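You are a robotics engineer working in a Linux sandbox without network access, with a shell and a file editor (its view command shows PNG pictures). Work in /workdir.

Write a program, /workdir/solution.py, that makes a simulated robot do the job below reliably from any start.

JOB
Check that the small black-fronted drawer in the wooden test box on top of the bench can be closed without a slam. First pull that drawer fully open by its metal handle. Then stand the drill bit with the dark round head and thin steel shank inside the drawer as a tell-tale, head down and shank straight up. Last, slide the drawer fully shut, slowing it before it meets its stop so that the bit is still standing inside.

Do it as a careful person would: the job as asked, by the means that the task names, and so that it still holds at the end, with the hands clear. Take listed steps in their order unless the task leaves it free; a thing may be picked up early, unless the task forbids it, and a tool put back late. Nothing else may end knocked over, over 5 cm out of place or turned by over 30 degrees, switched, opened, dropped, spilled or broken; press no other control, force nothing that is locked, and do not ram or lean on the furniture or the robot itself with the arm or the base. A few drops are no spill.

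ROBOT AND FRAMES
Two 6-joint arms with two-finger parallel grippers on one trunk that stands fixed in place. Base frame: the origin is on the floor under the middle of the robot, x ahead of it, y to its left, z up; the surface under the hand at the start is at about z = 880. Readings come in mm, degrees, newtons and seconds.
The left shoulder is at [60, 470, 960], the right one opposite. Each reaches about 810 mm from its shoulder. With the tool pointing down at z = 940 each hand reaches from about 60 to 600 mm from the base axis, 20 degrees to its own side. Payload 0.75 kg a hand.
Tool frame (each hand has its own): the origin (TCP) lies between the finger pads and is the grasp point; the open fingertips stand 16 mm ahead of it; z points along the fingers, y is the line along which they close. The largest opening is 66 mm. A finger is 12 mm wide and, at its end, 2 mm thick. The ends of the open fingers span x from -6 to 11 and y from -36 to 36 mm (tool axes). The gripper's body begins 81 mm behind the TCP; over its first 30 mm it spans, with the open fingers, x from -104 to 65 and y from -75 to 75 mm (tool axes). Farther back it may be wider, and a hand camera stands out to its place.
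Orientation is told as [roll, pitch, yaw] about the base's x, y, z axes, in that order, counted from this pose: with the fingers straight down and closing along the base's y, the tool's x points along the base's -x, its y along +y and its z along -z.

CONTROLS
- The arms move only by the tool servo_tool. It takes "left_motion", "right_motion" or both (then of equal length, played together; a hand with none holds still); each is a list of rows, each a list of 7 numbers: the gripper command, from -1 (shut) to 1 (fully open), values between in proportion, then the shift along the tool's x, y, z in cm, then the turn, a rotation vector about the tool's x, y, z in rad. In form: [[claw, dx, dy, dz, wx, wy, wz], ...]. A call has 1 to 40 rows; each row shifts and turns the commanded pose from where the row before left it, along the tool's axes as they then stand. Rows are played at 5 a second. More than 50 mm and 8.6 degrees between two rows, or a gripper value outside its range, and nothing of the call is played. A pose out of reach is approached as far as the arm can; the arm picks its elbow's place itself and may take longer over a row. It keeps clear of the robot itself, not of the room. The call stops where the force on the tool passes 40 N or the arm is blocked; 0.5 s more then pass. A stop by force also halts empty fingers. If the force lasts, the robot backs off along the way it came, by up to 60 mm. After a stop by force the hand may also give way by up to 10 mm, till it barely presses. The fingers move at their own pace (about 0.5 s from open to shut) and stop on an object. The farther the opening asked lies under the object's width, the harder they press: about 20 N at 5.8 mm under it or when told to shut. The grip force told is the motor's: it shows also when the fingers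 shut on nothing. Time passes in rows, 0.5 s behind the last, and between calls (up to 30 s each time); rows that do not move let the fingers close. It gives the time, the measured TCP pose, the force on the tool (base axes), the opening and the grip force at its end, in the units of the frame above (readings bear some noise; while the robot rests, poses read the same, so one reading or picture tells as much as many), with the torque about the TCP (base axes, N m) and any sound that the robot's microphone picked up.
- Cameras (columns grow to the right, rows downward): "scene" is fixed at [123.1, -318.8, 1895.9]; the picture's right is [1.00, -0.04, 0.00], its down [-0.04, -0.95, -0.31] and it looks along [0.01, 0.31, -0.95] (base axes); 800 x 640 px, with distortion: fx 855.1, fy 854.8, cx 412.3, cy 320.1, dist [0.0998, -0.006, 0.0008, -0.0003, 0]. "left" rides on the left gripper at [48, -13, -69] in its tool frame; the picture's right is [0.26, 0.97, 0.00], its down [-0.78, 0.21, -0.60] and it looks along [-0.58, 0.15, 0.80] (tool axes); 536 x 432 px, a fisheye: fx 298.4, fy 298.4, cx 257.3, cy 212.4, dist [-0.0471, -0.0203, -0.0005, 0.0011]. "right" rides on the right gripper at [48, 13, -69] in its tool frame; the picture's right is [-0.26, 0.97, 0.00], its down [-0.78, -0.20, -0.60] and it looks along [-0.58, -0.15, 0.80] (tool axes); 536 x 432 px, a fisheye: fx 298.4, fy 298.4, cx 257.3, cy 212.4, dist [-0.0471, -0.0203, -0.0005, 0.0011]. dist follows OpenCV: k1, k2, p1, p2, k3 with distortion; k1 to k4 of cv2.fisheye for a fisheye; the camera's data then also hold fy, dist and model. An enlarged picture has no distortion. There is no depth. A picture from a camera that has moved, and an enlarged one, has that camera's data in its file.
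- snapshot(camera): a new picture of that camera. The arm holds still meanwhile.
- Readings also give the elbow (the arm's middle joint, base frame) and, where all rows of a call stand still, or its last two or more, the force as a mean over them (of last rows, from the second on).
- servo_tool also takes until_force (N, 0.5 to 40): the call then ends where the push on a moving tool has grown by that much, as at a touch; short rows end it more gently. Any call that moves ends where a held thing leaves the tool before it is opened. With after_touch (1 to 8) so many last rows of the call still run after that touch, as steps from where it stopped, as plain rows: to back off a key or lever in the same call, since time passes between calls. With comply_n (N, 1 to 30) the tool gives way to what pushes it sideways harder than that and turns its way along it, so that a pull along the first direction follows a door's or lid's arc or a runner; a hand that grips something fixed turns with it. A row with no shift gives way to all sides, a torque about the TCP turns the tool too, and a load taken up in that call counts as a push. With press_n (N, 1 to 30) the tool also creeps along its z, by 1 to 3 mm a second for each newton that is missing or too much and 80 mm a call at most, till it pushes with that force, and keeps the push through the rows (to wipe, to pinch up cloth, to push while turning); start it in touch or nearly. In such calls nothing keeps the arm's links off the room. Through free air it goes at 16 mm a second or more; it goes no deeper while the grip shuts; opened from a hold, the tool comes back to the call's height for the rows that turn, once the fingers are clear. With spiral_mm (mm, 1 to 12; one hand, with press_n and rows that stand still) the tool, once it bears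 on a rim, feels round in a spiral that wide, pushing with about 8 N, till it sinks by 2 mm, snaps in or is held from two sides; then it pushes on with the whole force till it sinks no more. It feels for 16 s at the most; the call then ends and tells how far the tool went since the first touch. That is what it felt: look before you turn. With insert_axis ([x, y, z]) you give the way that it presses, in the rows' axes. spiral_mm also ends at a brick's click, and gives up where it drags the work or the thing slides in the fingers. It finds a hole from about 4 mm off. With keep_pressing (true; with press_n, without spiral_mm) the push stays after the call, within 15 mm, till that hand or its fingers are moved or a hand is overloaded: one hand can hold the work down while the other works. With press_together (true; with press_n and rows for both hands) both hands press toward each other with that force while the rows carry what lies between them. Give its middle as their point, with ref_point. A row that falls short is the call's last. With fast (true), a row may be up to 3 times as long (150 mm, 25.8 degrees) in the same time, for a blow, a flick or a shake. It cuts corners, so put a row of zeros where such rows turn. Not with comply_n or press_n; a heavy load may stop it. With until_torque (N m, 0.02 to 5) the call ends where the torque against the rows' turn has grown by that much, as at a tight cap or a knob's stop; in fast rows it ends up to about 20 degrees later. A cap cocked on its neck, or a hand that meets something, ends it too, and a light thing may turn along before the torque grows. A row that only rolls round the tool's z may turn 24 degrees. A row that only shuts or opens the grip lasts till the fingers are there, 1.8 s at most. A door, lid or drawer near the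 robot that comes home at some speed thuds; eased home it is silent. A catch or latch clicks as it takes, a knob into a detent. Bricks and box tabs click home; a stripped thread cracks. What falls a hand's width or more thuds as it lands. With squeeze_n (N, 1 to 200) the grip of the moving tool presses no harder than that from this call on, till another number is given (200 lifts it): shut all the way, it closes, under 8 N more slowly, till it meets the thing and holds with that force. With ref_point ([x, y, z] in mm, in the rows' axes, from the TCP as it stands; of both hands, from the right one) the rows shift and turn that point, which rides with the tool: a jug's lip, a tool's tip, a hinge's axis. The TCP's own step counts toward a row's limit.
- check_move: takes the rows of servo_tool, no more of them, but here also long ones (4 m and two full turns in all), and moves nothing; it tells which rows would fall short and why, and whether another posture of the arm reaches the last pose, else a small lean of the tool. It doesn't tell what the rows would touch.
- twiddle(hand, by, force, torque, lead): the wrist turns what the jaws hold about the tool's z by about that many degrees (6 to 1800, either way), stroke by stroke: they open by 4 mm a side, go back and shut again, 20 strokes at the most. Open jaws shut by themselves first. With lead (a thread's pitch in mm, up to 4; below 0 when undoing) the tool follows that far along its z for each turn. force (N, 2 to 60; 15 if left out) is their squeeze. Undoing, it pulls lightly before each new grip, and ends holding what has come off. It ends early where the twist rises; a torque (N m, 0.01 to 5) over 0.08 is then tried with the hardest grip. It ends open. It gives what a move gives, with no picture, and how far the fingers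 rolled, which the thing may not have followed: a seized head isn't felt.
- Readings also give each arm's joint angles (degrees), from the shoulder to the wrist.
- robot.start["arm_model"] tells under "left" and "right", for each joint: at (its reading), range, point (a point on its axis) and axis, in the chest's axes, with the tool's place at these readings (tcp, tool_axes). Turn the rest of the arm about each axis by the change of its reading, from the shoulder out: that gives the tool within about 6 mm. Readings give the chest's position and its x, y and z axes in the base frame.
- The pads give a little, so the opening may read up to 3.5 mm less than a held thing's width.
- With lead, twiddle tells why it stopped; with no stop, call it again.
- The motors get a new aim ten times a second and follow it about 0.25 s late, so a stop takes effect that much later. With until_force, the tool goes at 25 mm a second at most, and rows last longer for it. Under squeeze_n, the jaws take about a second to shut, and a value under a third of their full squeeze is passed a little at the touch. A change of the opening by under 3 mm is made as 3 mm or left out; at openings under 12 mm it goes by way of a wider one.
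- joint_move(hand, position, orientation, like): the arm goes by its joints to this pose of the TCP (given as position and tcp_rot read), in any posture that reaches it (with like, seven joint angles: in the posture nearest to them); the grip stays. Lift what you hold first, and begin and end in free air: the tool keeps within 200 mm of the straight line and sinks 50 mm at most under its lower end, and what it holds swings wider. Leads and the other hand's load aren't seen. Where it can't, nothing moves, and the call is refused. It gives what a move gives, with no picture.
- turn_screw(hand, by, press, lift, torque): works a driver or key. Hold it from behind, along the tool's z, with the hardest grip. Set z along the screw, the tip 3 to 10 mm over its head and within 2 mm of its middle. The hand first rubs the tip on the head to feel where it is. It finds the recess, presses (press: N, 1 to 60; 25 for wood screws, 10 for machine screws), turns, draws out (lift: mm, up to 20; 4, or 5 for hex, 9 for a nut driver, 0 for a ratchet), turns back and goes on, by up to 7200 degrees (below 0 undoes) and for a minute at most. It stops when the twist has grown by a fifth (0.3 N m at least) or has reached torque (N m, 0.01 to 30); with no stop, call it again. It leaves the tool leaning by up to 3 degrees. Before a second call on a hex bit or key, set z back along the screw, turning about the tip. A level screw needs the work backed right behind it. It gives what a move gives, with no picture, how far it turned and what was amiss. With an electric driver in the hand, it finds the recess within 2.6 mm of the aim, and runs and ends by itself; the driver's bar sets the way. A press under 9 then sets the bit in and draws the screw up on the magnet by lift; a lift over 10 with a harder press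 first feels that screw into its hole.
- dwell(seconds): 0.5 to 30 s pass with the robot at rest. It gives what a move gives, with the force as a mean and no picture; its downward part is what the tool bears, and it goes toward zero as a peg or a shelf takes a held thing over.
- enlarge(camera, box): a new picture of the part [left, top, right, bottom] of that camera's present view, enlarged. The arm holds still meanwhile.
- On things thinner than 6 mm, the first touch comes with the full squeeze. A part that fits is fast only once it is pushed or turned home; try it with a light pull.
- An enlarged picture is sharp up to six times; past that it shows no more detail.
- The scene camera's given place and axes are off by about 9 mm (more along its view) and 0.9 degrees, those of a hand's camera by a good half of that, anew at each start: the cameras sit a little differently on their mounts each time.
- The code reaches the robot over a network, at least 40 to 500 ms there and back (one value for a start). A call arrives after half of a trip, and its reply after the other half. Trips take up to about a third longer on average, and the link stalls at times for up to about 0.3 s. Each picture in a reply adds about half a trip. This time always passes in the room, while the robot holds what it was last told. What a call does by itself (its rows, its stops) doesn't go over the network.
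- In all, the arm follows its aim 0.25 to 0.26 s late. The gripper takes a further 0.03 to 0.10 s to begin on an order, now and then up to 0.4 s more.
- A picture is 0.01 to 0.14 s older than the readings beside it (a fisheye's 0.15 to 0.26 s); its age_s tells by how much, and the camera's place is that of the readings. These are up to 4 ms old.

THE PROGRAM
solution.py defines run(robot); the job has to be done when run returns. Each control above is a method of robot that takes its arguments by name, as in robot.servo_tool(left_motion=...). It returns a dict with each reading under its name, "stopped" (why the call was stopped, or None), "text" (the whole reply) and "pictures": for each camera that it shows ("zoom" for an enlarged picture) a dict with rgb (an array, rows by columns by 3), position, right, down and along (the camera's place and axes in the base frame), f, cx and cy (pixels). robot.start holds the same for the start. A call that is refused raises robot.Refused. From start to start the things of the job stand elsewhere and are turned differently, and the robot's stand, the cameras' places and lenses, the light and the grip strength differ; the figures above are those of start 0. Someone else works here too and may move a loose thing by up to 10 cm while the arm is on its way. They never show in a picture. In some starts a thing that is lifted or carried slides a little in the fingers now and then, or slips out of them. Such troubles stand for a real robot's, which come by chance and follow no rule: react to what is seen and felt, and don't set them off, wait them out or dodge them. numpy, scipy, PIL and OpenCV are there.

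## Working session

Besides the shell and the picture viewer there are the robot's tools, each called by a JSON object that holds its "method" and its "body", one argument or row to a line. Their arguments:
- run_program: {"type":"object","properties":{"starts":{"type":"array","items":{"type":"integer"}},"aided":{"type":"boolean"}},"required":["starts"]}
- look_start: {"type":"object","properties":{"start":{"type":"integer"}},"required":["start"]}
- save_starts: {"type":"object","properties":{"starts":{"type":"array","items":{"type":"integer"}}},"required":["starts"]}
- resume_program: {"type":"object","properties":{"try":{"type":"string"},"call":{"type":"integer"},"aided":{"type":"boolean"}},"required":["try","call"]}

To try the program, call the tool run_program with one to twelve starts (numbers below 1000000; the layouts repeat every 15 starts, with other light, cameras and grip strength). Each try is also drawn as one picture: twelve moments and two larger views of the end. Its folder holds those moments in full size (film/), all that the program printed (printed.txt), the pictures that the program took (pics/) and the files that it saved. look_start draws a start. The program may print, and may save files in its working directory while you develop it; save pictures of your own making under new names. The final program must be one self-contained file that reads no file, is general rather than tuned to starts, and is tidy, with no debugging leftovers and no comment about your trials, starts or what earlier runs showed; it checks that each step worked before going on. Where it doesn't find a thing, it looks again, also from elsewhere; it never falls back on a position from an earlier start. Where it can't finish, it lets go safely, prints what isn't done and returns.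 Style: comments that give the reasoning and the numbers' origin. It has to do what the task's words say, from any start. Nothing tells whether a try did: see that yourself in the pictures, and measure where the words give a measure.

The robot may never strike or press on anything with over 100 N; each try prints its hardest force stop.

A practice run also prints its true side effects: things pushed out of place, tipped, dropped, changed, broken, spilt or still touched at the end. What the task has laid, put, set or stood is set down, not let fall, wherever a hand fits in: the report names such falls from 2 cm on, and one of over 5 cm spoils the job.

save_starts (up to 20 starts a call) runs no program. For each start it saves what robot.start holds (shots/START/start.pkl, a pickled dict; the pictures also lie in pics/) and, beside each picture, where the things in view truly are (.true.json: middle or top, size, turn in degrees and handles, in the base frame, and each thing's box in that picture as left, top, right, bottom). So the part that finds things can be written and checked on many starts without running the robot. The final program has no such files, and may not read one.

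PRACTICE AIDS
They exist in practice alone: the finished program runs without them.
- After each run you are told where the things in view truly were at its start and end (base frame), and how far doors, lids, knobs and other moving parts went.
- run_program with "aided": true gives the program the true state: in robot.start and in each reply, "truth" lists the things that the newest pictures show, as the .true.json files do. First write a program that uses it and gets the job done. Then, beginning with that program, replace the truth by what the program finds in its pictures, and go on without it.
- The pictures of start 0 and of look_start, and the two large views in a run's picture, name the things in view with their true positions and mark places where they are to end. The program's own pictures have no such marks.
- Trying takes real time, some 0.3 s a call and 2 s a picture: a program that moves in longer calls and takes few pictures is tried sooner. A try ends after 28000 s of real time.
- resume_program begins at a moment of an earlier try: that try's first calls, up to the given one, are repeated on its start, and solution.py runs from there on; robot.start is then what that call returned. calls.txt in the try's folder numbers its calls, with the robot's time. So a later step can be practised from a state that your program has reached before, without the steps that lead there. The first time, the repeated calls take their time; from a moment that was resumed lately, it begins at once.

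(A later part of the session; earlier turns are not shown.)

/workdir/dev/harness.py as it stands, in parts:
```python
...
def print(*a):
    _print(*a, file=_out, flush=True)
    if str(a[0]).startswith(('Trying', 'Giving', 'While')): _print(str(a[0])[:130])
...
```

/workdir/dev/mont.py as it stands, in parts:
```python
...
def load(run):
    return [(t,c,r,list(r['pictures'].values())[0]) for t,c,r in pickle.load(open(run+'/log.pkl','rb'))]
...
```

```bash
cd /workdir; cat src/30_job.py
```

```text
# ---------------------------------------------------------------------------- the job
# The handle is pinched across its bar from 40 degrees off the upright: one finger goes down between bar and
# front, and the camera looks on from the left.
HANDLE_AXES = leaning(0, 40) @ turn(90 * Z)
HANDLE_PINCH = np.array([3, 0, 5.0])      # the middle of the pads (tool axes)
HANDLE_GAP = 44                           # leaves 17 mm beside the bar, and 9 mm between fingertip and front
# The shank is pinched near its top, so that the hand stays over the tray's walls.
BIT_PINCH, PINCH_HEIGHT, BIT_GAP = np.array([2, 0, 7.0]), 52, 32
TILTS = np.arange(16, 51, 2.0)
LOW, HIGH = 40 - HANDLE_Z, WALL_Z + 22    # the carried bit's foot clears what lies on the bench, and the tray's wall

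# A way to hold the upright bit with its foot at a point of the drawer's frame.
Grip = namedtuple("Grip", "rating foot heading tilt room")


def persist(step, recover, tries):
    """Does a step, and after a trouble recovers and does it anew."""
    for attempt in range(1, tries + 1):
        try:
            if attempt > 1:
                recover()
            return step()
        except Trouble as trouble:
            if attempt == tries:
                raise
            print(f"Trying again: {trouble}.")


class Job:
    def __init__(self, robot):
        self.left, self.right = Arm(robot, "left"), Arm(robot, "right")
        self.frame = None       # the drawer's axes
        # Each arm's readings are off in their own way, so each keeps its own places.
        self.origin = None      # the shut drawer's handle for the right arm
        self.shut = None        # the same for the left arm
        self.handle = None      # where the handle is now, for the left arm
        self.held = None        # the bit in the right hand's axes, while it is held
        self.picked = None      # the grip with which it was picked up
        self.pivot = None       # the point of the hand's at which its shank is pinched
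        self.was_over_tray = False
        self.letdowns = []      # where a closer look did not show the bit
        self.failed_spots = []  # where it could not be set down

    def to_base(self, points):
        return np.asarray(points, float) @ self.frame.T + self.origin

    def to_drawer(self, points):
        return (points - self.origin) @ self.frame

    @property
    def out(self):
        """How far the drawer stands out."""
        return 0 if self.shut is None else (self.shut - self.handle) @ self.frame[:, 0]

    # ------------------------------------------------------------------------ getting ready
    def draw_hands_back(self):
        """Brings both hands before the bench's edge, where nothing stands in their way."""
        self.right.go([190, -250, 1090], leaning(0, 15))
        left = self.left
        if left.place[1] > 340:
            # A tall partition may stand between this hand and the box, from about 170 mm before the shoulder
            # on. Turned sideways the hand reaches only 75 mm ahead, so it passes close by the shoulder.
            left.go([115, max(left.place[1] - 130, 340), 1090], leaning(-90, 0))
            left.go([115, 250, 1090], speed=60)

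    def find_drawer(self):
        left = self.left
        places = grid(np.arange(280, 600, 10), np.arange(-100, 300, 10), BENCH_Z + HANDLE_Z + np.array([-15, 0, 15]))
        for y, heading, tilt in ((140, 0, 52), (200, -15, 42), (100, 15, 45), (60, -15, 52)):
            left.go([195, y, 1085], leaning(heading, tilt))
            front = find_front(left.look(), places, np.arange(-24, 25, 8))
            if front:
                # The wrist's readings are off by up to 6 degrees, so a smaller skew says that the box stands square.
                yaw = turn_of(front.axes)[2]
                self.frame = turn((yaw if abs(yaw) > 8 else 0) * Z)
                self.origin = self.handle = left.true_up(front, self.frame)
                return
        raise Trouble("the drawer was not found")

    def take_bearings(self):
        """Shows the front to the right hand, in about the posture in which it will reach into the drawer."""
        right = self.right
        self.left.go([170, 250, 1085])
        for place, heading in (([-110, -90, 70], 45), ([-140, -70, 80], 30)):
            right.go(self.to_base(place), self.frame @ leaning(heading, 30))
            front = fit_front(right.look(), self.origin, self.frame, 35)
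            if front:
                self.origin = right.true_up(front, self.frame)
                return
        raise Trouble("the right camera did not find the drawer")

    # ------------------------------------------------------------------------ the drawer
    def see_front(self, doubt):
        front = fit_front(self.left.look(), self.handle, self.frame, doubt)
        if front:
            self.handle = self.left.true_up(front, self.frame)
        return front

    def find_front_again(self):
        """Looks for the front where it should be, then from beside and all along the drawer's way."""
        left = self.left
        if self.see_front(25):
            return
        places = self.handle + grid(np.arange(-60, 240, 8), [-15, 0, 15], [-15, 0, 15]) @ self.frame.T
        for shift in ([0, 0, 25], [-20, 30, 0]):
            left.go(left.aim + shift)
            front = find_front(left.look(), places, [turn_of(self.frame)[2]])
            if front:
                self.handle = left.true_up(front, self.frame)
                return
        raise Trouble("the drawer's front was not seen from near")

    def handle_pose(self, back):
        axes = self.frame @ HANDLE_AXES
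        # From a little below the fingers' line, the bar is seen against the black front.
        return self.handle - axes @ (HANDLE_PINCH + back * Z) - min(back / 4, 10) * Z, axes

    def grip_handle(self):
        """Closes in on the handle and aims anew from a picture at each stop, since the arm's errors change."""
        left = self.left
        left.go(*self.handle_pose(95))
        self.find_front_again()
        left.lower_to(*self.handle_pose(45), gap=HANDLE_GAP)
        self.see_front(8)
        left.lower_to(*self.handle_pose(20), speed=40)
        self.see_front(4)
        if self.shut is None:
            self.shut = self.handle
        left.bring(*self.handle_pose(0), speed=30)
        left.go(gap=0)
        self.check_handle()

    def check_handle(self):
        if not 3.5 < self.left.gap < 13:        # the 10 mm bar reads 7 to 10 between the soft pads
            raise Trouble("the handle is not in the fingers")
        self.handle = self.left.place + self.left.axes @ HANDLE_PINCH

    def slide(self, goal):
        """Slides the held drawer to the stop at which it stands out by goal, ever more slowly."""
        left, side = self.left, self.frame[:, 1]
        sense = 1 if goal else -1
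        way, strain = -sense * self.frame[:, 0], left.lag(side)
        # At 45 mm/s no jolt could tip the bit: with its heavy head that takes about 300 mm/s.
        for short_of, speed in ((160, 45), (115, 45), (70, 45), (30, 30), (10, 12)):
            step = sense * (goal - self.out) - short_of
            if step > 0:
                # Sideways the aim follows where the runners lead the hand.
                left.go(left.aim + step * way - (left.lag(side) - strain) * side, speed=speed)
                self.check_handle()
                if left.lag(way) > 22:
                    left.go(left.aim - 14 * way, speed=20)
                    raise Trouble("the drawer sticks")
        stopped = left.feel(way, 45)
        self.check_handle()
        if not stopped:
            raise Trouble("the drawer's stop was not felt")

    def let_handle_go(self):
        left = self.left
        if self.handle is not None and norm(left.place - self.handle) < 70:
            left.go(gap=HANDLE_GAP)
            left.withdraw(85)

    def move_drawer(self, goal):
        self.grip_handle()
        self.slide(goal)
        self.let_handle_go()
        self.find_front_again()
        # Pictures of the shut drawer agree to about 1.5 mm; over its whole way the arm's errors change by up to 5 mm.
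        if self.out < TRAVEL - 9 if goal else self.out > 3.5:
            raise Trouble(f"the drawer stands out by {self.out:.0f} mm")

    # ------------------------------------------------------------------------ finding the bit
    def watch_bench(self, y=-280, heading=0):
        self.right.go(self.to_base([-170, y, 140]), self.frame @ leaning(heading, 20), gap=OPEN_GAP)

    def bits_on(self, view, places):
        """What looks like the bit on those of the places that lie near enough to be seen well."""
        places = places[norm(places - view.eye) < 370]
        return [fit_bit(view, spot, Z) for spot in dark_spots(view, places, 8)]

    def look_into_tray(self):
        """The left hand reaches over the tray best. What it sees is given in the right arm's terms."""
        left = self.left
        waiting = left.aim, left.aim_axes
        left.go(left.aim + 60 * Z)
        left.go(self.shut + self.frame @ [-85, 55, 125], self.frame @ leaning(-90, 15), gap=OPEN_GAP)
        floor = grid(np.arange(-170, 50, 4), np.arange(-WALL_Y, WALL_Y, 4), [FLOOR_Z + FOOT])
        bits = self.bits_on(left.look(), floor @ self.frame.T + self.shut)
        left.go(waiting[0] + 60 * Z, waiting[1])
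        left.go(waiting[0])
        return [bit._replace(place=bit.place + self.origin - self.shut) for bit in bits]

    def find_bit(self):
        """Looks over the bench from one place after the other, and into the tray if the bit has been over it."""
        bench = self.to_base(grid(np.arange(-150, 150, 5), np.arange(-720, 50, 5), [FOOT - HANDLE_Z]))

        def rating(bit):
            return likeness(bit) - 0.15 * sum(norm(bit.place - place) < 25 for place in self.letdowns)

        bits = []
        for number, (y, heading) in enumerate(((-280, 0), (-480, 0), (-230, 35), (-380, -20))):
            self.watch_bench(y, heading)
            bits += self.bits_on(self.right.look(), bench)
            if number == 0 and self.was_over_tray:
                bits += self.look_into_tray()
            best = max(bits, key=rating, default=None)
            if best and rating(best) > 1.27:
                break
        if not best or likeness(best) < 1:
            raise Trouble("the bit was not found")
        return best

    def see_bit(self, bit, radius):
        """Finds the bit again near where it was."""
        view = self.right.look()
        near = np.arange(-radius, radius + 1, 3)
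        spots = [bit.place] + dark_spots(view, bit.place + grid(near, near, [0]), 3)
        bits = [seen for seen in (fit_bit(view, spot, bit.axis) for spot in spots) if norm(seen.place - bit.place) < radius]
        best = max(bits, key=likeness, default=None)
        if not best or likeness(best) < 0.85:
            self.letdowns.append(bit.place)
            raise Trouble("the bit is not where it was seen")
        return best

    # ------------------------------------------------------------------------ choosing the grip
    def rate_grips(self, feet, headings, out):
        """For each tilt the best grip among the feet and headings: far from everything, and with the elbow bent."""
        shoulder = self.to_drawer(SHOULDERS["right"])
        foot, heading = np.repeat(feet, len(headings), axis=0), np.tile(headings, len(feet))
        outward = np.degrees(np.arctan2(*(foot - shoulder)[:, 1::-1].T))
        best = []
        for tilt in TILTS:
            axes = leaning(heading, np.full(len(heading), tilt))
            tcps = foot + PINCH_HEIGHT * Z - axes @ BIT_PINCH
            room = clearance(tcps, axes, BIT_GAP, MACHINES + drawer_boxes(out), 8)
            rating = (np.minimum.reduce([room, 6 + room / 3, 11 + room / 12])        # more room counts ever less
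                      - np.maximum(16 - reach_left(tcps, axes, shoulder), 0) ** 2 / 60
                      - np.abs(heading - outward) / 40 - abs(tilt - 26) / 8)
            i = np.argmax(rating)
            best.append(Grip(rating[i], foot[i], heading[i], tilt, room[i]))
        return best

    def places_in_tray(self):
        spots = grid(np.arange(-125, -49, 15), np.arange(-44, 17, 10), [FLOOR_Z])
        spots = np.array([spot for spot in spots if all(norm(spot - failed) > 20 for failed in self.failed_spots)])
        return self.rate_grips(spots, np.arange(40, 91, 10.0), TRAVEL)

    @staticmethod
    def cost_of(askew):
        """A bit set down up to 10 degrees askew just rocks onto its head: it tips only from 33 degrees on."""
        return 0.6 * abs(askew) + 10 * max(abs(askew) - 10, 0)

    def choose_grip(self, bit):
        """The grip that leaves the hand the most room both here and in the tray."""
        foot = np.append(self.to_drawer(bit.place)[:2], -HANDLE_Z)

        def rating(pair):
            low, high = sorted(grip.rating for grip in pair)
            return low + high / 10 - self.cost_of(pair[0].tilt - pair[1].tilt)

        picks = self.rate_grips(foot[None], np.arange(-60, 91, 5.0), self.out)
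        return max(itertools.product(picks, self.places_in_tray()), key=rating)[0]

    # ------------------------------------------------------------------------ picking the bit up
    def bit_pose(self, bit, grip, back):
        axes = self.frame @ leaning(grip.heading, grip.tilt)
        # Coming in a little from below keeps the head well inside the picture.
        return bit.place + (PINCH_HEIGHT - FOOT) * bit.axis - axes @ (BIT_PINCH + back * (Z - X / 8)), axes

    def pick_bit(self):
        right = self.right
        bit = self.find_bit()._replace(axis=Z)      # its lean is only seen well from near
        right.go(*self.bit_pose(bit, self.choose_grip(bit), 110))
        bit = self.see_bit(bit, 50)._replace(axis=Z)
        grip = self.choose_grip(bit)
        print("plan r%.1f %s h%d t%d room%.1f" % grip)
        if grip.room < -14:
            raise Trouble("there is no room for the hand at the bit")
        # If someone moves the bit meanwhile, the hand must not follow it sideways with the fingers beside it.
        for back, radius in ((55, 24), (22, 12)):
            right.lower_to(*self.bit_pose(bit, grip, back), gap=BIT_GAP, speed=25 + back)
            bit = self.see_bit(bit, radius)
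        right.bring(*self.bit_pose(bit, grip, 0), speed=30)
        bit = self.see_bit(bit, 9)._replace(axis=bit.axis)
        if norm(self.bit_pose(bit, grip, 0)[0] - right.place) > 3.5:
            right.bring(*self.bit_pose(bit, grip, 0), speed=20)
        self.held = Bit((bit.place - right.place) @ right.axes, bit.axis @ right.axes)
        self.picked, self.pivot = grip, None
        right.go(gap=0)
        self.check_bit()
        self.origin = self.origin + (self.foot()[2] - grip.foot[2]) * Z     # the best measure of heights so far
        right.go(right.aim + 45 * Z, speed=50)
        self.check_bit()

    def holds_bit(self):
        return self.right.asked_gap == 0 and 4 < self.right.gap < 13       # the 10 mm shank reads 6 to 9

    def check_bit(self):
        """Makes sure that the bit is in the fingers, and sees how it sits there now.

        The fingers hide much of the shank, but that runs from the head to where it is pinched.
        """
        right = self.right
        view = right.look()
        if not self.holds_bit():
            raise Trouble("the bit is not in the fingers")
        # It can only slide and turn in the plane between the pads.
        heads = self.held.place + grid(np.arange(-24, 25, 2), [0], np.arange(-24, 25, 2))
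        spots = [right.place + right.axes @ self.held.place] + dark_spots(view, heads @ right.axes.T + right.place, 1)
        best = max((fit_head(view, spot, right.axes @ self.held.axis) for spot in spots), key=likeness)
        head = (best.place - right.place) @ right.axes
        if best.head < 0.75 or abs(head[1]) > 8:        # it is before something as dark, or behind the tray's wall
            head = self.held.place
        if self.pivot is None:
            self.pivot = head + (PINCH_HEIGHT - FOOT) * self.held.axis
        self.held = Bit(head, unit(self.pivot - head))
        print("held", self.held.place, "%.1f" % self.held_tilt(), "foot", self.foot(), "share %.2f" % best.head, TRUTH and TRUTH['26 mm cup bit']['centre'], TRUTH and TRUTH['26 mm cup bit']['tilt'])

    def held_tilt(self):
        """The hand's tilt at which the held bit is upright."""
        return np.degrees(np.arctan2(-self.held.axis[0], -self.held.axis[2]))

    def foot(self):
        """Where the held bit's foot is, in the drawer's frame."""
        return self.to_drawer(self.right.place + self.right.axes @ (self.held.place - FOOT * self.held.axis))

    # ------------------------------------------------------------------------ carrying it and setting it down
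    def carry(self, foot, grip, speed):
        """Brings the held bit's foot to a point; the hand leans more where the arm would not reach."""
        for tilt in np.arange(grip.tilt, 60):
            axes = self.frame @ leaning(grip.heading, tilt)
            place = self.to_base(foot) - axes @ (self.held.place - FOOT * self.held.axis)
            if reach_left(place, axes, SHOULDERS["right"]) > -4:
                break
        self.right.go(place, axes, speed=speed)
        self.check_bit()

    def carry_beside(self, y, grip):
        """Carries the bit low over the free strip of the bench, to beside the drawer's way."""
        foot = self.foot()
        if foot[0] > -40:
            self.carry([-60, foot[1], LOW], self.picked, 80)
        self.carry([-70, y, LOW], grip, 80)

    def set_down(self, spot, grip):
        """Lowers the bit till it is felt to stand, and lets go."""
        right = self.right
        self.carry(spot + 40 * Z, grip, 40)
        self.carry(spot + 12 * Z, grip, 30)
        touched = right.feel(-Z, 42)
        self.check_bit()
        # The heights that the arm reads are good to about 5 mm. A touch higher up is the hand's, not the bit's.
        if not touched or self.foot()[2] - spot[2] > 10:
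            self.failed_spots.append(spot)
            raise Trouble("the bit did not come to stand")
        right.go(gap=BIT_GAP)
        right.withdraw(45)

    def put_bit_in(self):
        if not self.holds_bit():
            self.pick_bit()
        grip = max(self.places_in_tray(), key=lambda grip: grip.rating - self.cost_of(grip.tilt - self.held_tilt()))
        print("place r%.1f %s h%d t%d room%.1f" % grip)
        if self.foot()[1] < -WALL_Y:
            self.carry_beside(-165, grip)
            self.carry([-80, -150, HIGH + 8], grip, 80)
        self.was_over_tray = True
        self.carry([grip.foot[0], min(grip.foot[1], -45), HIGH], grip, 60)
        self.set_down(grip.foot, grip)
        self.raise_right_hand()
        self.watch_bench()
        if not any(likeness(bit) > 0.95 for bit in self.look_into_tray()):
            raise Trouble("the bit is not seen standing in the drawer")

    def raise_right_hand(self):
        """Takes the right hand up from where it is, with the bit or without."""
        right = self.right
        if self.holds_bit():
            foot = self.foot()
            over_tray = foot[1] > -FRONT_Y and self.out > 50
            right.go(right.aim + max((HIGH if over_tray else LOW) + 10 - foot[2], 0) * Z, speed=50)
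        elif self.to_drawer(right.place)[2] < 110:
            right.withdraw(35)
            right.go(right.aim + max(115 - self.to_drawer(right.aim)[2], 0) * Z, speed=80)

    # ------------------------------------------------------------------------ the three steps
    def open_drawer(self):
        self.draw_hands_back()
        self.find_drawer()
        self.take_bearings()
        # A bit that could be moved into the drawer's way meanwhile is picked up first, and held aside.
        if self.to_drawer(self.find_bit().place)[1] > -(FRONT_Y + HEAD_RADIUS + 110):
            persist(self.hold_bit_aside, self.raise_right_hand, 5)
        persist(lambda: self.move_drawer(TRAVEL), self.let_handle_go, 4)
        self.left.go(self.left.aim + 70 * Y)

    def hold_bit_aside(self):
        if not self.holds_bit():
            self.pick_bit()
        self.carry_beside(-260, self.picked._replace(heading=35))

    def stand_bit(self):
        persist(self.put_bit_in, self.raise_right_hand, 4)

    def shut_drawer(self):
        persist(lambda: self.move_drawer(0), self.let_handle_go, 4)

    def put_bit_back(self):
        if self.origin is None:
            return
        self.raise_right_hand()
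        if self.holds_bit():
            spot = np.array([-70, -190, -HANDLE_Z])
            grip = self.picked._replace(heading=45, tilt=self.held_tilt())
            self.carry([*spot[:2], max(self.foot()[2], LOW)], grip, 60)
            self.set_down(spot, grip)


def run(robot):
    job = Job(robot)
    steps = {"the drawer is not fully open": job.open_drawer,
             "the bit does not stand in the drawer": job.stand_bit,
             "the drawer is not shut on the bit": job.shut_drawer}
    for number, step in enumerate(steps.values()):
        try:
            step()
        except (Trouble, robot.Refused) as trouble:
            print(f"Giving up: {trouble}. Not done: {'; '.join(list(steps)[number:])}.")
            for let_go in (job.let_handle_go, job.put_bit_back):
                try:
                    let_go()
                except (Trouble, robot.Refused) as further:
                    print(f"While letting go: {further}.")
            return
    print("The drawer was opened fully and eased shut again with the bit standing in it.")
```

```bash
cd /workdir; cat dev/harness.py dev/show.py dev/plan.py dev/tb.py; ls runs/013_start6 runs/013_start6/pics | head -70
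```

```text
# ======================= development harness
import pickle, sys, time
np.set_printoptions(suppress=True, precision=1, linewidth=200)
_run = run
LOG = []
_out = open('trace.txt', 'w'); _print = print
def print(*a):
    _print(*a, file=_out, flush=True)
    if str(a[0]).startswith(('Trying', 'Giving', 'While')): _print(str(a[0])[:130])
TRUTH = {}
def _who():
    f = sys._getframe(2); names = []
    while f and len(names) < 3:
        if f.f_code.co_name not in ('call', 'go', '<listcomp>', 'look', '_look', 'run', '_run'): names.append(f.f_code.co_name)
        f = f.f_back
    return '<'.join(names[:2])
class _Robot:
    def __init__(self, robot):
        self._r = robot; self.start = robot.start; self.Refused = robot.Refused; self.n = 0
        self._t(robot.start)
    def _t(self, r):
        for t in r.get('truth') or []: TRUTH[t['name']] = t
    def __getattr__(self, k):
        def call(**kw):
            self.n += 1
            r = getattr(self._r, k)(**kw); self._t(r); self.last = r
            extra = [l for l in r['text'].split('\n') if 'sound' in l.lower() or 'hear' in l.lower() or 'short' in l.lower() or 'reach' in l.lower()]
            if extra or r.get('stopped'): print('   !!', self.n, r.get('stopped'), extra)
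            return r
        return call
_go = Arm.go
def _go2(self, *a, **k):
    who = _who()
    try: _go(self, *a, **k)
    finally:
        r = self.robot.last
        print('%3d %s %-24s t%.0f p%s lag%s r%.1f F%s g%.1f' % (self.robot.n, self.name[0].upper(), who, r['time_s'], self.place, self.aim - self.place,
              norm(turn_of(self.aim_axes @ self.axes.T)), np.round(r[self.name + '_contact_force']).astype(int), self.gap))
Arm.go = _go2
_look0 = Arm.look
def _look(self):
    v = _look0(self); r = self.robot.last; pic = dict(r['pictures'][self.name])
    pic['rgb'] = cv2.imencode('.png', pic['rgb'])[1]
    LOG.append(dict(n=self.robot.n, hand=self.name, who=_who(), pic=pic, eye=v.eye, axes=v.axes, place=self.place, tool=self.axes, gap=self.gap, truth=r.get('truth'), fits=[], share=self.mount_share))
    return v
Arm.look = _look
_ff = fit_front
def fit_front(*a, **k):
    f = _ff(*a, **k)
    if f and LOG:
        LOG[-1]['fits'].append(('front', f.place, f.axes, f.edges, f.hits, f.visible))
        H = np.array(TRUTH['test drawer']['handles'][0]) if 'test drawer' in TRUTH else 0
        pn = f.edges[:, 0] > FRONT_X - 1
        print('%3d   front err%s rot%s panel %d/%d handle %d/%d' % (LOG[-1]['n'], f.place - H, turn_of(f.axes), f.hits[pn].sum(), f.visible[pn].sum(), f.hits[~pn].sum(), f.visible[~pn].sum()), 'test drawer' in TRUTH and TRUTH['test drawer']['now'])
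    else: print('      front none')
    return f
_tu = Arm.true_up
def _tu2(self, *a):
    p = _tu(self, *a); H = np.array(TRUTH['test drawer']['handles'][0]) if 'test drawer' in TRUTH else 0
    print('      trued %s err%s skew%s' % (self.name, p - H, turn_of(self.skew))); return p
Arm.true_up = _tu2
_fb = fit_bit
def fit_bit(view, *a, **k):
    f = _fb(view, *a, **k); A = swing(Z, f.axis); E = bit_outline((view.eye - f.place) @ A)
    _, _, o, fd, vis = match(view, E, f.place, A, 4)
    t = TRUTH.get('26 mm cup bit')
    if likeness(f) > 0.85:
        LOG[-1]['fits'].append(('bit', f.place, A, E, fd & (np.abs(o) < 2), vis))
        e = f.place + (34.5 - FOOT) * f.axis - (t['centre'] if t else 0)
        print('%3d   bit err%s lean%s head %.2f shank %.2f' % (LOG[-1]['n'], e, f.axis[:2] * 57.3, f.head, f.shank), t and (t['centre'], t['tilt']))
    return f
def run(robot):
    try: _run(_Robot(robot))
    except Exception as e:
        import traceback; print(traceback.format_exc()); _print('EXC', repr(e)[:200])
    finally: pickle.dump(LOG, open('log.pkl', 'wb'))
import sys; sys.path.insert(0,'/workdir/dev')
from geo import *
exec(open('/workdir/src/10_vision.py').read())
def entries(run):
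    import glob
    L=pickle.load(open(glob.glob('/workdir/runs/%03d_start%s'%(int(str(run).split('.')[0]),(str(run)+'.*').split('.')[1]))[0]+'/log.pkl','rb'))
    for e in L: e['pic']['rgb']=cv2.imdecode(e['pic']['rgb'],1)
    return L
def view(e):
    v=View(e['pic'],e['eye'],e['axes']);v.hide_fingers(e['place'],e['tool'],e['gap']);return v
def draw_e(e,s=1.5,crop=None,fits=None):
    v=view(e);img=cv2.resize(bright(e['pic']['rgb'],.7),None,fx=s,fy=s,interpolation=cv2.INTER_CUBIC)
    for k,p,a,E,h,vis in (fits or e['fits']):
        u=v.pixel(E[:,:3]@a.T+p)
        for q,hh,vv in zip((u+.5)*s-.5,h,vis): cv2.circle(img,tuple(np.round(q).astype(int).tolist()),1,(0,255,0) if hh else (255,0,0) if vv else (0,0,255),-1)
    if crop: img=img[int(crop[1]*s):int(crop[3]*s),int(crop[0]*s):int(crop[2]*s)]
    return img
if __name__=='__main__':
    cols=int(sys.argv[1]);s=float(sys.argv[2]);crop=None;ims=[];lab=[]
    for a in sys.argv[3:]:
        if a[0]=='c': crop=[int(x) for x in a[1:].split(',')];continue
        run,ns=a.split(':');L={e['n']:e for e in entries(run)}
        for n in ns.split(','): ims.append(draw_e(L[int(n)],s,crop));lab.append(run+':'+n)
    mont(ims,cols,'/workdir/view/a.png',1,lab)
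import sys,time; sys.path.insert(0,'/workdir/dev')
from geo import *
import glob
for f in sorted(glob.glob('/workdir/src/*.py')): exec(open(f).read())
np.set_printoptions(suppress=True,precision=1,linewidth=200)
for s in range(15):
    T=truth(s);H=np.array(T['test drawer']['handles'][0]);B=np.array(T['26 mm cup bit']['centre'])
    j=Job.__new__(Job);j.origin=j.shut=H;j.frame=np.eye(3);j.handle=H-(220*X if (B-H)[1]<-248 else 0);j.failed_spots=[];t0=time.time()
    a=j.choose_grip(Bit(B,Z));t1=time.time()
    b=max(j.places_in_tray(), key=lambda grip: grip.rating - j.cost_of(grip.tilt - a.tilt))
    w=lambda g:STRETCH-reach_left(g.foot+54*Z-leaning(g.heading,g.tilt)@BIT_PINCH+H,leaning(g.heading,g.tilt),SHOULDERS['right'])
    print(s,H[:2],'pick r%.1f %s h%d t%d room%.1f'%a,'w%.0f'%w(a),' place r%.1f %s h%d t%d room%.1f'%b,'w%.0f'%w(b),'%.1fs'%(t1-t0))
import sys,time; sys.path.insert(0,'/workdir/dev')
from geo import *
exec(open('/workdir/src/10_vision.py').read())
def cam(pic): return np.array(pic['position'],float),np.array([pic['right'],pic['down'],pic['along']],float).T
def calib(st,h,pics):
    P,R=pose(st,h);e,A=cam(st['pictures'][h]);e,A=R.T@(e-P),R.T@A
    v=View(dict(pics[0],rgb=np.max([p['rgb'] for p in pics],0)),e,A);f=find_fingers(v)
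    return (e,A,f.axes.T@(e-f.place),f.axes.T@A),f
def hv(pic,c,gap):
    e,A=cam(pic);R=A@c[1].T;P=e-R@c[0];v=View(pic,P+R@c[2],R@c[3]);v.hide_fingers(P,R,gap);v.P,v.R=P,R;return v
def over(v,pic,fits,s=3,half=None):
    img=cv2.resize(bright(pic['rgb'],.7),None,fx=s,fy=s,interpolation=cv2.INTER_CUBIC)
    for f in fits:
        u=v.pixel(f.edges[:,:3]@f.axes.T+f.place)
        for p,h,vis in zip((u+.5)*s-.5,f.hits,f.visible): cv2.circle(img,tuple(np.round(p).astype(int).tolist()),1,(0,255,0) if h else (255,0,0) if vis else (0,0,255),-1)
    if half:
        c=(u.min(0)+u.max(0))/2*s;h=max(half,(u.max(0)-u.min(0)).max()*s*.6)
        img=cv2.resize(cv2.getRectSubPix(img,(int(2*h),int(2*h)),tuple(c.tolist())),(2*half,2*half),interpolation=cv2.INTER_AREA)
    return img
if __name__=='__main__':
    np.set_printoptions(suppress=True,precision=1,linewidth=200)
    ims=[];lab=[]
    for s in range(60):
        st=start(s);pic=st['pictures']['right'];c,f=calib(st,'right',[pic]);v=hv(pic,c,66)
        B=np.array(truth(s)['26 mm cup bit']['centre']);B[2]=887
        vis=np.isfinite(v.lightness(B));t0=time.time()
        sp=dark_spots(v,grid(np.arange(200,560,5),np.arange(-560,100,5),[887]),5)
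        out=[]
        for p in sp:
            b=fit_bit(v,p,Z);hd=b.edges[:,9]>0
            good=norm(b.place-B)<45
            out.append('%s h%.2f/%d s%.2f/%d'%('*' if good else '',b.share(hd),b.visible[hd].sum(),b.share(~hd),b.visible[~hd].sum())+(' %s %s'%(b.place-B,b.axes[:,2]*57.3) if good else ''))
            if good or b.share(hd,20)>.7: ims.append(over(v,pic,[b],4,100));lab.append('%d%s'%(s,'*'*int(good)))
        print(s,'cal %.2f'%f.share(),vis,'%.1fs'%(time.time()-t0),' | '.join(out))
    mont(ims,8,'view/a.png',1,lab)
runs/013_start6:
calls.txt
film
film.png
log.pkl
pics
printed.txt
solution.py
trace.txt

runs/013_start6/pics:
000_left.json
000_left.png
000_right.json
000_right.png
000_scene.json
000_scene.png
004_left.json
004_left.png
008_right.json
008_right.png
010_right.json
010_right.png
013_right.json
013_right.png
015_right.json
015_right.png
018_right.json
018_right.png
020_left.json
020_left.png
023_left.json
023_left.png
025_left.json
025_left.png
048_left.json
048_left.png
052_right.json
052_right.png
054_right.json
054_right.png
057_right.json
057_right.png
060_right.json
060_right.png
063_right.json
063_right.png
065_right.json
065_right.png
068_right.json
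068_right.png
074_right.json
074_right.png
077_right.json
077_right.png
079_right.json
079_right.png
082_right.json
082_right.png
085_right.json
085_right.png
087_right.json
087_right.png
090_right.json
090_right.png
096_right.json
096_right.png
098_right.json
098_right.png
100_right.json
```

```bash
cd /workdir; awk 'NR>=1' runs/013_start6/trace.txt | sed -n '/^ *49 /,$p' | cut -c1-190 | head -100
```

```text
 49   bit err[ 8.   6.7 -8.2] lean[2.1 0.9] head 1.00 shank 0.93 ([359.0, -197.0, 914.0], 0)
plan r9.8 [  -2.9 -349.4  -68. ] h70 t26 room13.4
 50 R lower_to<pick_bit        t91 p[ 349.9 -222.1  970.6] lag[ 5.3  1.7 -0.7] r0.9 F[-11  -6  -1] g32.0
 51   bit err[ 3.2  3.2 -0.1] lean[ 0.4 -1.2] head 0.76 shank 0.90 ([359.0, -197.0, 914.0], 0)
 52 R lower_to<pick_bit        t93 p[ 355.1 -210.2  952.7] lag[ 2.6  3.5 -2.6] r0.6 F[-12  -9  -1] g32.0
Trying again: the bit is not where it was seen.
 54 R withdraw<raise_right_hand t95 p[ 355.8 -209.2  956.6] lag[1.9 2.5 3.6] r0.8 F[-7 -6 -7] g32.0
 55 R withdraw<raise_right_hand t97 p[ 350.  -222.   981.1] lag[ 2.5  0.8 10.6] r1.4 F[  0   2 -11] g32.0
 56 R raise_right_hand<persist t98 p[ 350.4 -222.8 1053.3] lag[ 2.1  1.6 10.3] r1.3 F[ -2   0 -10] g32.0
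 57 R watch_bench<find_bit     t102 p[ 198.8 -125.4 1091.1] lag[ 0.1  4.1 -2.5] r0.8 F[ -3 -17 -10] g66.0
 58   bit err[12.3 -4.9 -3.8] lean[-0.4  0.8] head 0.88 shank 0.93 ([359.0, -197.0, 914.0], 0)
 59 R watch_bench<find_bit     t105 p[ 199.  -319.6 1087.1] lag[-0.1 -1.7  1.5] r0.8 F[ 4 10  8] g66.0
 60   bit err[ 8.7  4.5 -9.1] lean[0. 0.] head 0.96 shank 0.30 ([359.0, -197.0, 914.0], 0)
 61 R watch_bench<find_bit     t108 p[ 199.   -75.4 1091.1] lag[-0.1  4.1 -2.5] r0.8 F[ -4 -17 -11] g66.0
 62   bit err[15.7 -1.6 -8. ] lean[ 0.1 -0.7] head 0.79 shank 0.93 ([359.0, -197.0, 914.0], 0)
 63 R watch_bench<find_bit     t112 p[ 197.7 -217.5 1086.6] lag[ 1.2 -3.8  2. ] r0.2 F[ 4 12  5] g66.0
 64   bit err[11.2 -4.  -8.4] lean[1.4 1.4] head 0.85 shank 0.93 ([359.0, -197.0, 914.0], 0)
 64   bit err[ 45.2 -12.6  -1.7] lean[0. 0.] head 0.62 shank 0.70 ([359.0, -197.0, 914.0], 0)
 65 R pick_bit<put_bit_in      t118 p[ 322.5 -243.5 1033.8] lag[ 1.6  1.4 -6.1] r1.5 F[-2  0  6] g66.0
 66   bit err[ 7.   6.  -7.9] lean[1.9 1. ] head 1.00 shank 0.98 ([359.0, -197.0, 914.0], 0)
plan r9.6 [  -3.9 -350.1  -68. ] h70 t26 room12.9
 67 R lower_to<pick_bit        t123 p[ 349.9 -223.8  971.2] lag[ 4.4  2.7 -1. ] r1.0 F[-12  -7  -2] g32.0
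 68   bit err[ 2.9  3.3 -0.2] lean[ 0.4 -1.2] head 0.76 shank 0.98 ([359.0, -197.0, 914.0], 0)
 69 R lower_to<pick_bit        t125 p[ 354.8 -210.6  952.4] lag[ 2.7  3.9 -2.4] r0.7 F[-11  -9  -1] g32.0
Trying again: the bit is not where it was seen.
 71 R withdraw<raise_right_hand t127 p[ 355.3 -209.5  956.5] lag[2.2 2.8 3.5] r0.9 F[-6 -6 -8] g32.0
 72 R withdraw<raise_right_hand t128 p[ 348.7 -222.5  980.4] lag[ 3.5  1.4 11.1] r1.5 F[  0   1 -11] g32.0
 73 R raise_right_hand<persist t130 p[ 351.6 -221.4 1053.7] lag[0.6 0.3 9.9] r1.5 F[  0   3 -10] g32.0
 74 R watch_bench<find_bit     t134 p[ 198.3 -125.1 1091.5] lag[ 0.6  3.8 -2.9] r0.9 F[ -1 -15 -10] g66.0
 75   bit err[15.6 -6.5 -6.1] lean[1.  0.3] head 0.81 shank 0.90 ([359.0, -197.0, 914.0], 0)
 76 R watch_bench<find_bit     t137 p[ 197.9 -321.3 1088.8] lag[ 1.   0.  -0.2] r1.1 F[ 5 10  7] g66.0
 77   bit err[  9.6   5.4 -10.5] lean[0. 0.] head 1.00 shank 0.40 ([359.0, -197.0, 914.0], 0)
 78 R watch_bench<find_bit     t140 p[ 201.2  -75.2 1091.3] lag[-2.3  3.9 -2.7] r0.7 F[ -4 -17 -10] g66.0
 79   bit err[15.9 -1.7 -8. ] lean[ 0.2 -0.8] head 0.82 shank 0.93 ([359.0, -197.0, 914.0], 0)
 79   bit err[ 21.1 -21.8   1.4] lean[0. 0.] head 0.64 shank 0.57 ([359.0, -197.0, 914.0], 0)
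 80 R watch_bench<find_bit     t144 p[ 198.3 -218.3 1087.2] lag[ 0.6 -3.   1.4] r0.4 F[ 4 14  5] g66.0
 81   bit err[11.8 -4.2 -8.6] lean[1.6 1.6] head 0.79 shank 0.90 ([359.0, -197.0, 914.0], 0)
 82 R pick_bit<put_bit_in      t150 p[ 326.4 -238.3 1029.7] lag[ 1.   0.2 -6.1] r1.7 F[0 2 8] g66.0
 83   bit err[ 5.9  4.5 -5.7] lean[ 0.6 -0.1] head 1.00 shank 0.98 ([359.0, -197.0, 914.0], 0)
plan r9.4 [  -4.3 -351.1  -68. ] h70 t26 room12.4
 84 R lower_to<pick_bit        t154 p[ 350.  -224.3  972.8] lag[ 3.9  2.2 -0.4] r0.9 F[-12  -7  -2] g32.0
 85   bit err[ 2.9  3.1 -0.2] lean[ 0.4 -1.1] head 0.73 shank 0.95 ([359.0, -197.0, 914.0], 0)
 85   bit err[  6.8  21.2 -22.1] lean[0. 0.] head 0.61 shank 0.67 ([359.0, -197.0, 914.0], 0)
 86 R lower_to<pick_bit        t156 p[ 356.1 -209.9  952. ] lag[ 1.3  3.1 -1.9] r0.8 F[-10  -8   0] g32.0
 87   bit err[3.  0.9 0.1] lean[ 0.3 -1.4] head 0.64 shank 0.95 ([359.0, -197.0, 914.0], 0)
 88 R bring<pick_bit           t158 p[ 358.8 -197.5  939.3] lag[ 1.7  3.1 -1.8] r0.8 F[-10  -9   0] g32.0
 89   bit err[ 4.8  4.7 -2.5] lean[2.5 4. ] head 0.70 shank 0.86 ([359.0, -197.0, 914.0], 0)
 90 R pick_bit<put_bit_in      t160 p[ 358.7 -196.4  939.5] lag[ 1.8  2.  -2. ] r1.0 F[-9 -8  1] g8.7
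held [21.3 -0.5 50.6] 25.4 foot [  -6.2 -351.8  -71.4] share 0.67 [358.0, -196.0, 915.0] 1
 92 R pick_bit<put_bit_in      t162 p[ 359.4 -196.7  969.3] lag[ 1.1  2.3 13.2] r1.7 F[  0   0 -11] g8.7
held [32.6  0.4 74.6] 25.4 foot [  -8.9 -352.5  -64.8] share 0.82 [358.0, -197.0, 918.0] 1
place r10.7 [-95. -44. -29.] h90 t26 room18.8
   !! 94 stopped in row 5 (right hand): the held thing left the tool; the commanded pose is now the measured one []
 94 R carry<carry_beside       t166 p[ 310.4 -196.3 1001.8] lag[0. 0. 0.] r0.0 F[3 2 2] g0.0
Trying again: stopped in row 5 (right hand): the held thing left the tool; the commanded pose is now the measured one.
 95 R withdraw<raise_right_hand t168 p[ 308.8 -197.2 1003.4] lag[1.6 0.9 6.4] r0.8 F[-3 -3 -9] g0.0
 96 R withdraw<raise_right_hand t170 p[ 304.3 -210.7 1031.2] lag[ 1.1 -0.3 10. ] r1.3 F[  1   1 -11] g0.0
 97 R raise_right_hand<persist t171 p[ 305.7 -209.9 1050.1] lag[-0.3 -1.1 10.1] r1.3 F[  0   2 -10] g0.0
 98 R watch_bench<find_bit     t174 p[ 199.2 -123.2 1084.6] lag[-0.3  1.9  0.6] r0.4 F[ -2 -15 -11] g66.0
 99   bit err[ 35.6 -33.2   4.7] lean[0. 0.] head 0.72 shank 0.33 ([296.0, -143.0, 890.0], 98)
100 R watch_bench<find_bit     t177 p[ 200.7 -317.2 1085.8] lag[-1.8 -4.1 -0.6] r0.5 F[ 5 11  7] g66.0
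101   bit err[31.9 -7.1 -1.4] lean[0. 0.] head 0.81 shank 0.14 ([296.0, -143.0, 890.0], 98)
102 R watch_bench<find_bit     t181 p[ 198.8  -75.  1084. ] lag[0.1 3.7 1.2] r0.6 F[ -3 -17  -9] g66.0
104 R watch_bench<find_bit     t184 p[ 199.  -216.5 1081.6] lag[-0.1 -4.8  3.6] r0.7 F[ 3 15  6] g66.0
Giving up: the bit was not found. Not done: the bit does not stand in the drawer; the drawer is not shut on the bit.
```

```bash
cd /workdir; grep -h "^held" runs/013_start1/trace.txt runs/013_start2/trace.txt runs/012_start5/trace.txt | cut -c1-170; grep -n "" runs/013_start8/trace.txt | cut -c1-170 | tail -22; python3 - <<'E'
import json,glob
t=json.load(open(glob.glob('shots/6/pics/*right.true.json')[0]))
print([x for x in (t if isinstance(t,list) else t.get('things',t)) if 'bit' in str(x)][:1])
E
```

```text
held [24.9 -0.1 41.9] 35.9 foot [ -98.9 -492.5  -69.4] share 1.00 [260.0, -331.0, 915.0] 1
held [33.  -0.4 58.1] 33.2 foot [ -97.6 -491.8  -42.4] share 1.00 [259.0, -329.0, 941.0] 1
held [36.6 -0.6 64.2] 32.9 foot [ -73.7 -166.5  -32.4] share 1.00 [293.0, 0.0, 963.0] 6
held [36.5 -0.6 63.6] 33.2 foot [ -81.4 -152.5   66.5] share 1.00 [282.0, 12.0, 1061.0] 5
held [36.5 -0.5 63.6] 33.2 foot [-96.6 -46.4  59.3] share 1.00 [269.0, 113.0, 1053.0] 10
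held [36.5 -0.5 63.5] 33.2 foot [-96.6 -36.9  13.7] share 1.00 [269.0, 125.0, 1008.0] 7
held [36.5 -0.5 63.5] 33.2 foot [-96.6 -34.3 -11.9] share 1.00 [269.0, 129.0, 982.0] 5
held [39.4 -0.7 61.8] 36.0 foot [-97.4 -35.7 -40.1] share 1.00 [269.0, 130.0, 954.0] 2
held [37.8 -1.8 34.2] 49.9 foot [  19.4 -170.4  -74.7] share 0.94 [482.0, -3.0, 915.0] 1
held [37.8 -1.6 33.8] 50.4 foot [  17.8 -172.5  -45.4] share 0.97 [481.0, -5.0, 937.0] 3
held [37.9 -1.5 33.2] 51.0 foot [ -61.1 -172.5  -42.9] share 1.00 [403.0, -5.0, 940.0] 3
held [37.9 -1.5 33.4] 50.9 foot [ -71.9 -258.3  -34.9] share 1.00 [393.0, -94.0, 945.0] 2
held [38.5 -1.5 35.6] 49.2 foot [ -75.2 -162.9  -25.6] share 0.88 [386.0, 2.0, 956.0] 7
held [38.2 -1.1 33.2] 51.3 foot [ -82.6 -150.4   52.9] share 1.00 [381.0, 16.0, 1032.0] 8
held [38.2 -1.1 32.9] 51.6 foot [-112.4  -46.4   62.5] share 1.00 [351.0, 118.0, 1041.0] 4
held [38.2 -1.1 32.9] 51.6 foot [-112.7  -34.    18.6] share 1.00 [351.0, 131.0, 998.0] 6
held [38.3 -1.1 32.8] 51.7 foot [-112.3  -33.    -8. ] share 1.00 [351.0, 133.0, 971.0] 7
held [38.3 -1.1 32.8] 51.7 foot [-112.8  -30.3  -25.5] share 0.09 [350.0, 135.0, 955.0] 7
held [35.2 -1.8 37.8] 27.6946543790157 foot [ -27.8 -186.4  -73.8]
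held [35.1 -1.3 36.8] 42.79648468975733 foot [ -29.6 -188.8  -45.8]
held [35.1 -1.3 36.8] 40.28796700548745 foot [ -59.3 -188.3  -41. ]
held [35.2 -1.3 37.1] 43.52867133187142 foot [ -69.2 -258.5  -36.5]
held [36.4 -1.6 36.6] 37.36394174127533 foot [ -69.2 -169.5  -28.3]
held [36.6 -1.6 37.3] 24.768633002883437 foot [ -77.5 -149.4   45.1]
held [36.5 -1.5 36.1] 44.41467203203331 foot [-49.6 -49.8  58. ]
held [36.8 -1.8 36.9] 28.38147225979979 foot [-46.4  15.9  12.3]
held [36.6 -1.5 35.9] 44.914248168725535 foot [-49.5  13.9 -22.1]
held [37.7 -1.1 35.2] 45.638167520899245 foot [-50.3  13.6 -34.6]
48: 45 R watch_bench<find_bit     t80 p[ 206.9  -79.2 1089.2] lag[ 2.   3.6 -3.9] r0.4 F[ -3 -13  -9] g66.0
49: 46   bit err[10.  -3.6  7.2] lean[ 3.7 -3.5] head 0.62 shank 0.86 ([401.0, -183.0, 914.0], 0)
50: 47 R watch_bench<find_bit     t84 p[ 206.1 -221.1 1083.8] lag[ 2.8 -4.5  1.5] r0.6 F[ 3 12  4] g66.0
51:Trying again: the bit was not found.
52: 49 R watch_bench<find_bit     t86 p[ 206.9 -130.7 1088.2] lag[ 2.   5.1 -2.9] r0.7 F[ -3 -12  -7] g66.0
53: 51 R watch_bench<find_bit     t89 p[ 208.2 -322.3 1087.1] lag[ 0.7 -3.3 -1.8] r0.6 F[3 9 4] g66.0
54: 53 R watch_bench<find_bit     t93 p[ 207.7  -77.5 1087.4] lag[ 1.2  1.9 -2.1] r0.7 F[ -2 -14  -9] g66.0
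55: 54   bit err[11.2 -3.8  6.9] lean[ 4.5 -2.8] head 0.59 shank 0.88 ([401.0, -183.0, 914.0], 0)
56: 55 R watch_bench<find_bit     t96 p[ 207.4 -220.7 1084. ] lag[ 1.5 -4.9  1.3] r0.7 F[ 4 11  4] g66.0
57:Trying again: the bit was not found.
58: 57 R watch_bench<find_bit     t99 p[ 206.7 -128.1 1086.3] lag[ 2.2  2.5 -1. ] r0.3 F[ -3 -13  -6] g66.0
59: 59 R watch_bench<find_bit     t102 p[ 209.5 -323.3 1085.2] lag[-0.6 -2.3  0.1] r0.7 F[4 9 4] g66.0
60: 61 R watch_bench<find_bit     t106 p[ 207.6  -76.9 1088.2] lag[ 1.3  1.3 -2.9] r0.8 F[ -2 -14  -8] g66.0
61: 62   bit err[ 8.4 -2.8  8.8] lean[ 3.4 -2.9] head 0.62 shank 0.79 ([401.0, -183.0, 914.0], 0)
62: 63 R watch_bench<find_bit     t109 p[ 206.9 -220.9 1083.9] lag[ 2.  -4.7  1.4] r0.7 F[ 4 12  4] g66.0
63:Trying again: the bit was not found.
64: 65 R watch_bench<find_bit     t112 p[ 205.  -127.6 1087. ] lag[ 3.9  2.  -1.7] r0.6 F[ -2 -14  -5] g66.0
65: 67 R watch_bench<find_bit     t115 p[ 206.4 -322.6 1085.1] lag[ 2.5 -3.   0.2] r0.6 F[3 8 5] g66.0
66: 69 R watch_bench<find_bit     t119 p[ 207.8  -77.6 1085.8] lag[ 1.1  2.  -0.5] r0.4 F[ -4 -14  -8] g66.0
67: 70   bit err[-151.3  258.2  -15.3] lean[0. 0.] head 0.69 shank 0.52 ([401.0, -183.0, 914.0], 0)
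68: 71 R watch_bench<find_bit     t122 p[ 206.9 -221.3 1082.6] lag[ 2.  -4.3  2.7] r0.4 F[ 4 12  5] g66.0
69:Giving up: the bit was not found. Not done: the bit does not stand in the drawer; the drawer is not shut on the bit.
[{'name': '26 mm cup bit', 'centre': [359.0, -197.0, 914.0], 'size': [26.0, 26.0, 69.0], 'yaw': 110.0, 'tilt': 0, 'foot_top_z': [880.0, 949.0], 'box': [104, 183, 142, 233]}]
```

```bash
cd /workdir; for r in 009_start7 010_start0 010_start1 010_start3 010_start4 012_start1 012_start4 012_start6 013_start1; do echo == $r; grep -hE "^held|^plan|left the tool|R (pick_bit|carry).*g[0-9]\.[0-9]" runs/$r/trace.txt | cut -c1-130 | head -9; done
```

```text
== 009_start7
== 010_start0
plan (np.float64(28.0), np.float64(18.19522001834853), array([ -79.2, -393. ,  -68. ]), np.float64(35.0)) (np.float64(28.0), np.fl
 38 R pick_bit<<module>        t57 p[ 297.1 -270.2  931.5] lag[ 2.3  2.1 -1.5] r0.2 F[-6 -7  1] g8.8
held (array([24.4, -0.2, 44.2]), array([-0.5, -0. , -0.9]))
 40 R pick_bit<<module>        t60 p[ 297.7 -269.8  982.7] lag[1.7 1.7 7.3] r1.2 F[  2   2 -11] g8.8
held (array([24.3, -0.2, 44.2]), array([-0.5, -0. , -0.9]))
held (array([24.3, -0.2, 44.2]), array([-0.5, -0. , -0.9]))
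held (array([24.4, -0.2, 44.3]), array([-0.5, -0. , -0.8]))
held (array([24.4, -0.2, 44. ]), array([-0.5, -0. , -0.9]))
held (array([24.2,  0.2, 37.5]), array([-0.7, -0. , -0.7]))
== 010_start1
plan (np.float64(34.0), np.float64(17.08740419341512), array([ -74.7, -490.1,  -68. ]), np.float64(0.0)) (np.float64(34.0), np.flo
== 010_start3
plan (np.float64(38.0), np.float64(20.185976384488182), array([ -90.1, -229. ,  -68. ]), np.float64(55.0)) (np.float64(38.0), np.f
 39 R pick_bit<<module>        t57 p[330.1 -67.8 939.8] lag[ 2.6  2.4 -3.6] r0.6 F[ -6 -10  -1] g7.0
held (array([33.3, -2.1, 40.2]), array([-0.6,  0.1, -0.8]))
 41 R pick_bit<<module>        t59 p[331.1 -66.3 981. ] lag[ 1.6  0.9 15.2] r1.7 F[  0  -2 -11] g7.0
held (array([33.7, -2.1, 39.8]), array([-0.4,  0.1, -0.9]))
held (array([34.6, -1.7, 37. ]), array([-0.1,  0.1, -1. ]))
held (array([35. , -0.5, 34.4]), array([ 0.1,  0.1, -1. ]))
held (array([35.6, -0.2, 36.8]), array([ 0.1,  0.2, -1. ]))
held (array([37.6, -1. , 35.5]), array([ 0.1,  0.1, -1. ]))
== 010_start4
== 012_start1
plan Grip(rating=np.float64(14.100478249094483), foot=array([ -87.1, -485.6,  -68. ]), heading=np.float64(5.0), tilt=np.float64(34
 44 R pick_bit<put_bit_in      t79 p[ 274.1 -320.5  939.6] lag[-0.7 -1.6 -4.5] r1.1 F[1 3 6] g5.3
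held [36.4  0.5 36.8] 28.43536540878688 foot [ -97.8 -490.9  -70.7]
   !! 46 stopped in row 6 (right hand): the held thing left the tool; the commanded pose is now the measured one []
 46 R pick_bit<put_bit_in      t81 p[ 271.9 -323.   979.9] lag[0. 0. 0.] r0.0 F[ 0 -2 -1] g0.0
Trying again: the right arm was stopped: stopped in row 6 (right hand): the held thing left the tool; the commanded pose is now th
== 012_start4
plan Grip(rating=np.float64(14.337138796946883), foot=array([ -67.8, -178.6,  -68. ]), heading=np.float64(40.0), tilt=np.float64(2
 18 R pick_bit<hold_bit_aside  t31 p[ 395.1 -110.1  936.7] lag[ 2.   1.7 -1.5] r0.3 F[-8 -8  0] g8.3
held [25.2 -0.2 45.3] 27.503663693344784 foot [ -71.4 -178.9  -74.9]
 20 R pick_bit<hold_bit_aside  t34 p[ 395.6 -110.2  969.7] lag[ 1.5  1.8 15.5] r1.7 F[ -1  -1 -11] g8.3
held [25.2 -0.2 45.2] 32.517671128313715 foot [ -72.5 -181.   -42.1]
 22 R carry<carry_beside       t36 p[ 397.3 -187.5  976.2] lag[-1.5 -2.7  8. ] r1.4 F[13 12  2] g8.3
held [25.2 -0.2 45.5] 27.75134407003089 foot [ -69.4 -258.   -35.5]
 48 R carry<carry_beside       t80 p[393.  -99.  985.7] lag[ 0.2  2.4 -1.2] r0.4 F[-11 -13  -6] g8.3
held [25.2 -0.3 45.3] 27.521362948205788 foot [ -72.  -167.   -25.9]
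== 012_start6
plan Grip(rating=np.float64(10.627848498527031), foot=array([  -6.9, -346.9,  -68. ]), heading=np.float64(70.0), tilt=np.float64(2
plan Grip(rating=np.float64(10.571235586416956), foot=array([  -7. , -347.1,  -68. ]), heading=np.float64(70.0), tilt=np.float64(2
plan Grip(rating=np.float64(10.845300196992694), foot=array([  -6.5, -346.1,  -68. ]), heading=np.float64(70.0), tilt=np.float64(2
plan Grip(rating=np.float64(12.31730125081865), foot=array([  -0.6, -325.6,  -68. ]), heading=np.float64(45.0), tilt=np.float64(30
== 013_start1
plan r14.5 [ -85.5 -484.   -68. ] h5 t32 room60.1
 49 R pick_bit<put_bit_in      t82 p[ 264.9 -324.3  938.1] lag[2.7 0.3 4. ] r0.7 F[ 2  2 -1] g8.7
held [24.9 -0.1 41.9] 35.9 foot [ -98.9 -492.5  -69.4] share 1.00 [260.0, -331.0, 915.0] 1
 51 R pick_bit<put_bit_in      t84 p[ 264.7 -323.4  981.8] lag[ 2.9 -0.6  5.3] r0.7 F[  1   2 -10] g8.7
held [33.  -0.4 58.1] 33.2 foot [ -97.6 -491.8  -42.4] share 1.00 [259.0, -329.0, 941.0] 1
 53 R carry<carry_beside       t90 p[291.7  -0.6 998.7] lag[ 2.3  1.2 -2.1] r0.3 F[-10 -12  -4] g8.7
held [36.6 -0.6 64.2] 32.9 foot [ -73.7 -166.5  -32.4] share 1.00 [293.0, 0.0, 963.0] 6
 55 R carry<put_bit_in         t93 p[ 283.9   13.7 1097.1] lag[-0.2  1.6 -0.4] r0.3 F[ -7 -14 -10] g8.7
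held [36.5 -0.6 63.6] 33.2 foot [ -81.4 -152.5   66.5] share 1.00 [282.0, 12.0, 1061.0] 5grep: runs/009_start7/trace.txt: No such file or directory
```

```bash
cd /workdir; cat runs/013_start6/printed.txt | tail -20 | cut -c1-600; sed -n '88,96p' runs/013_start6/calls.txt | cut -c1-260
```

```text
Trying again: the bit is not where it was seen.
Trying again: the bit is not where it was seen.
Trying again: stopped in row 5 (right hand): the held thing left the tool; the commanded pose is now the measured one.
Giving up: the bit was not found. Not done: the bit does not stand in the drawer; the drawer is not shut on the bit.
88 158.2 s servo_tool
89 158.4 s snapshot
90 159.9 s servo_tool
91 160.1 s snapshot
92 162.2 s servo_tool
93 162.5 s snapshot
94 166.5 s servo_tool
95 167.8 s servo_tool
96 169.5 s servo_tool
```

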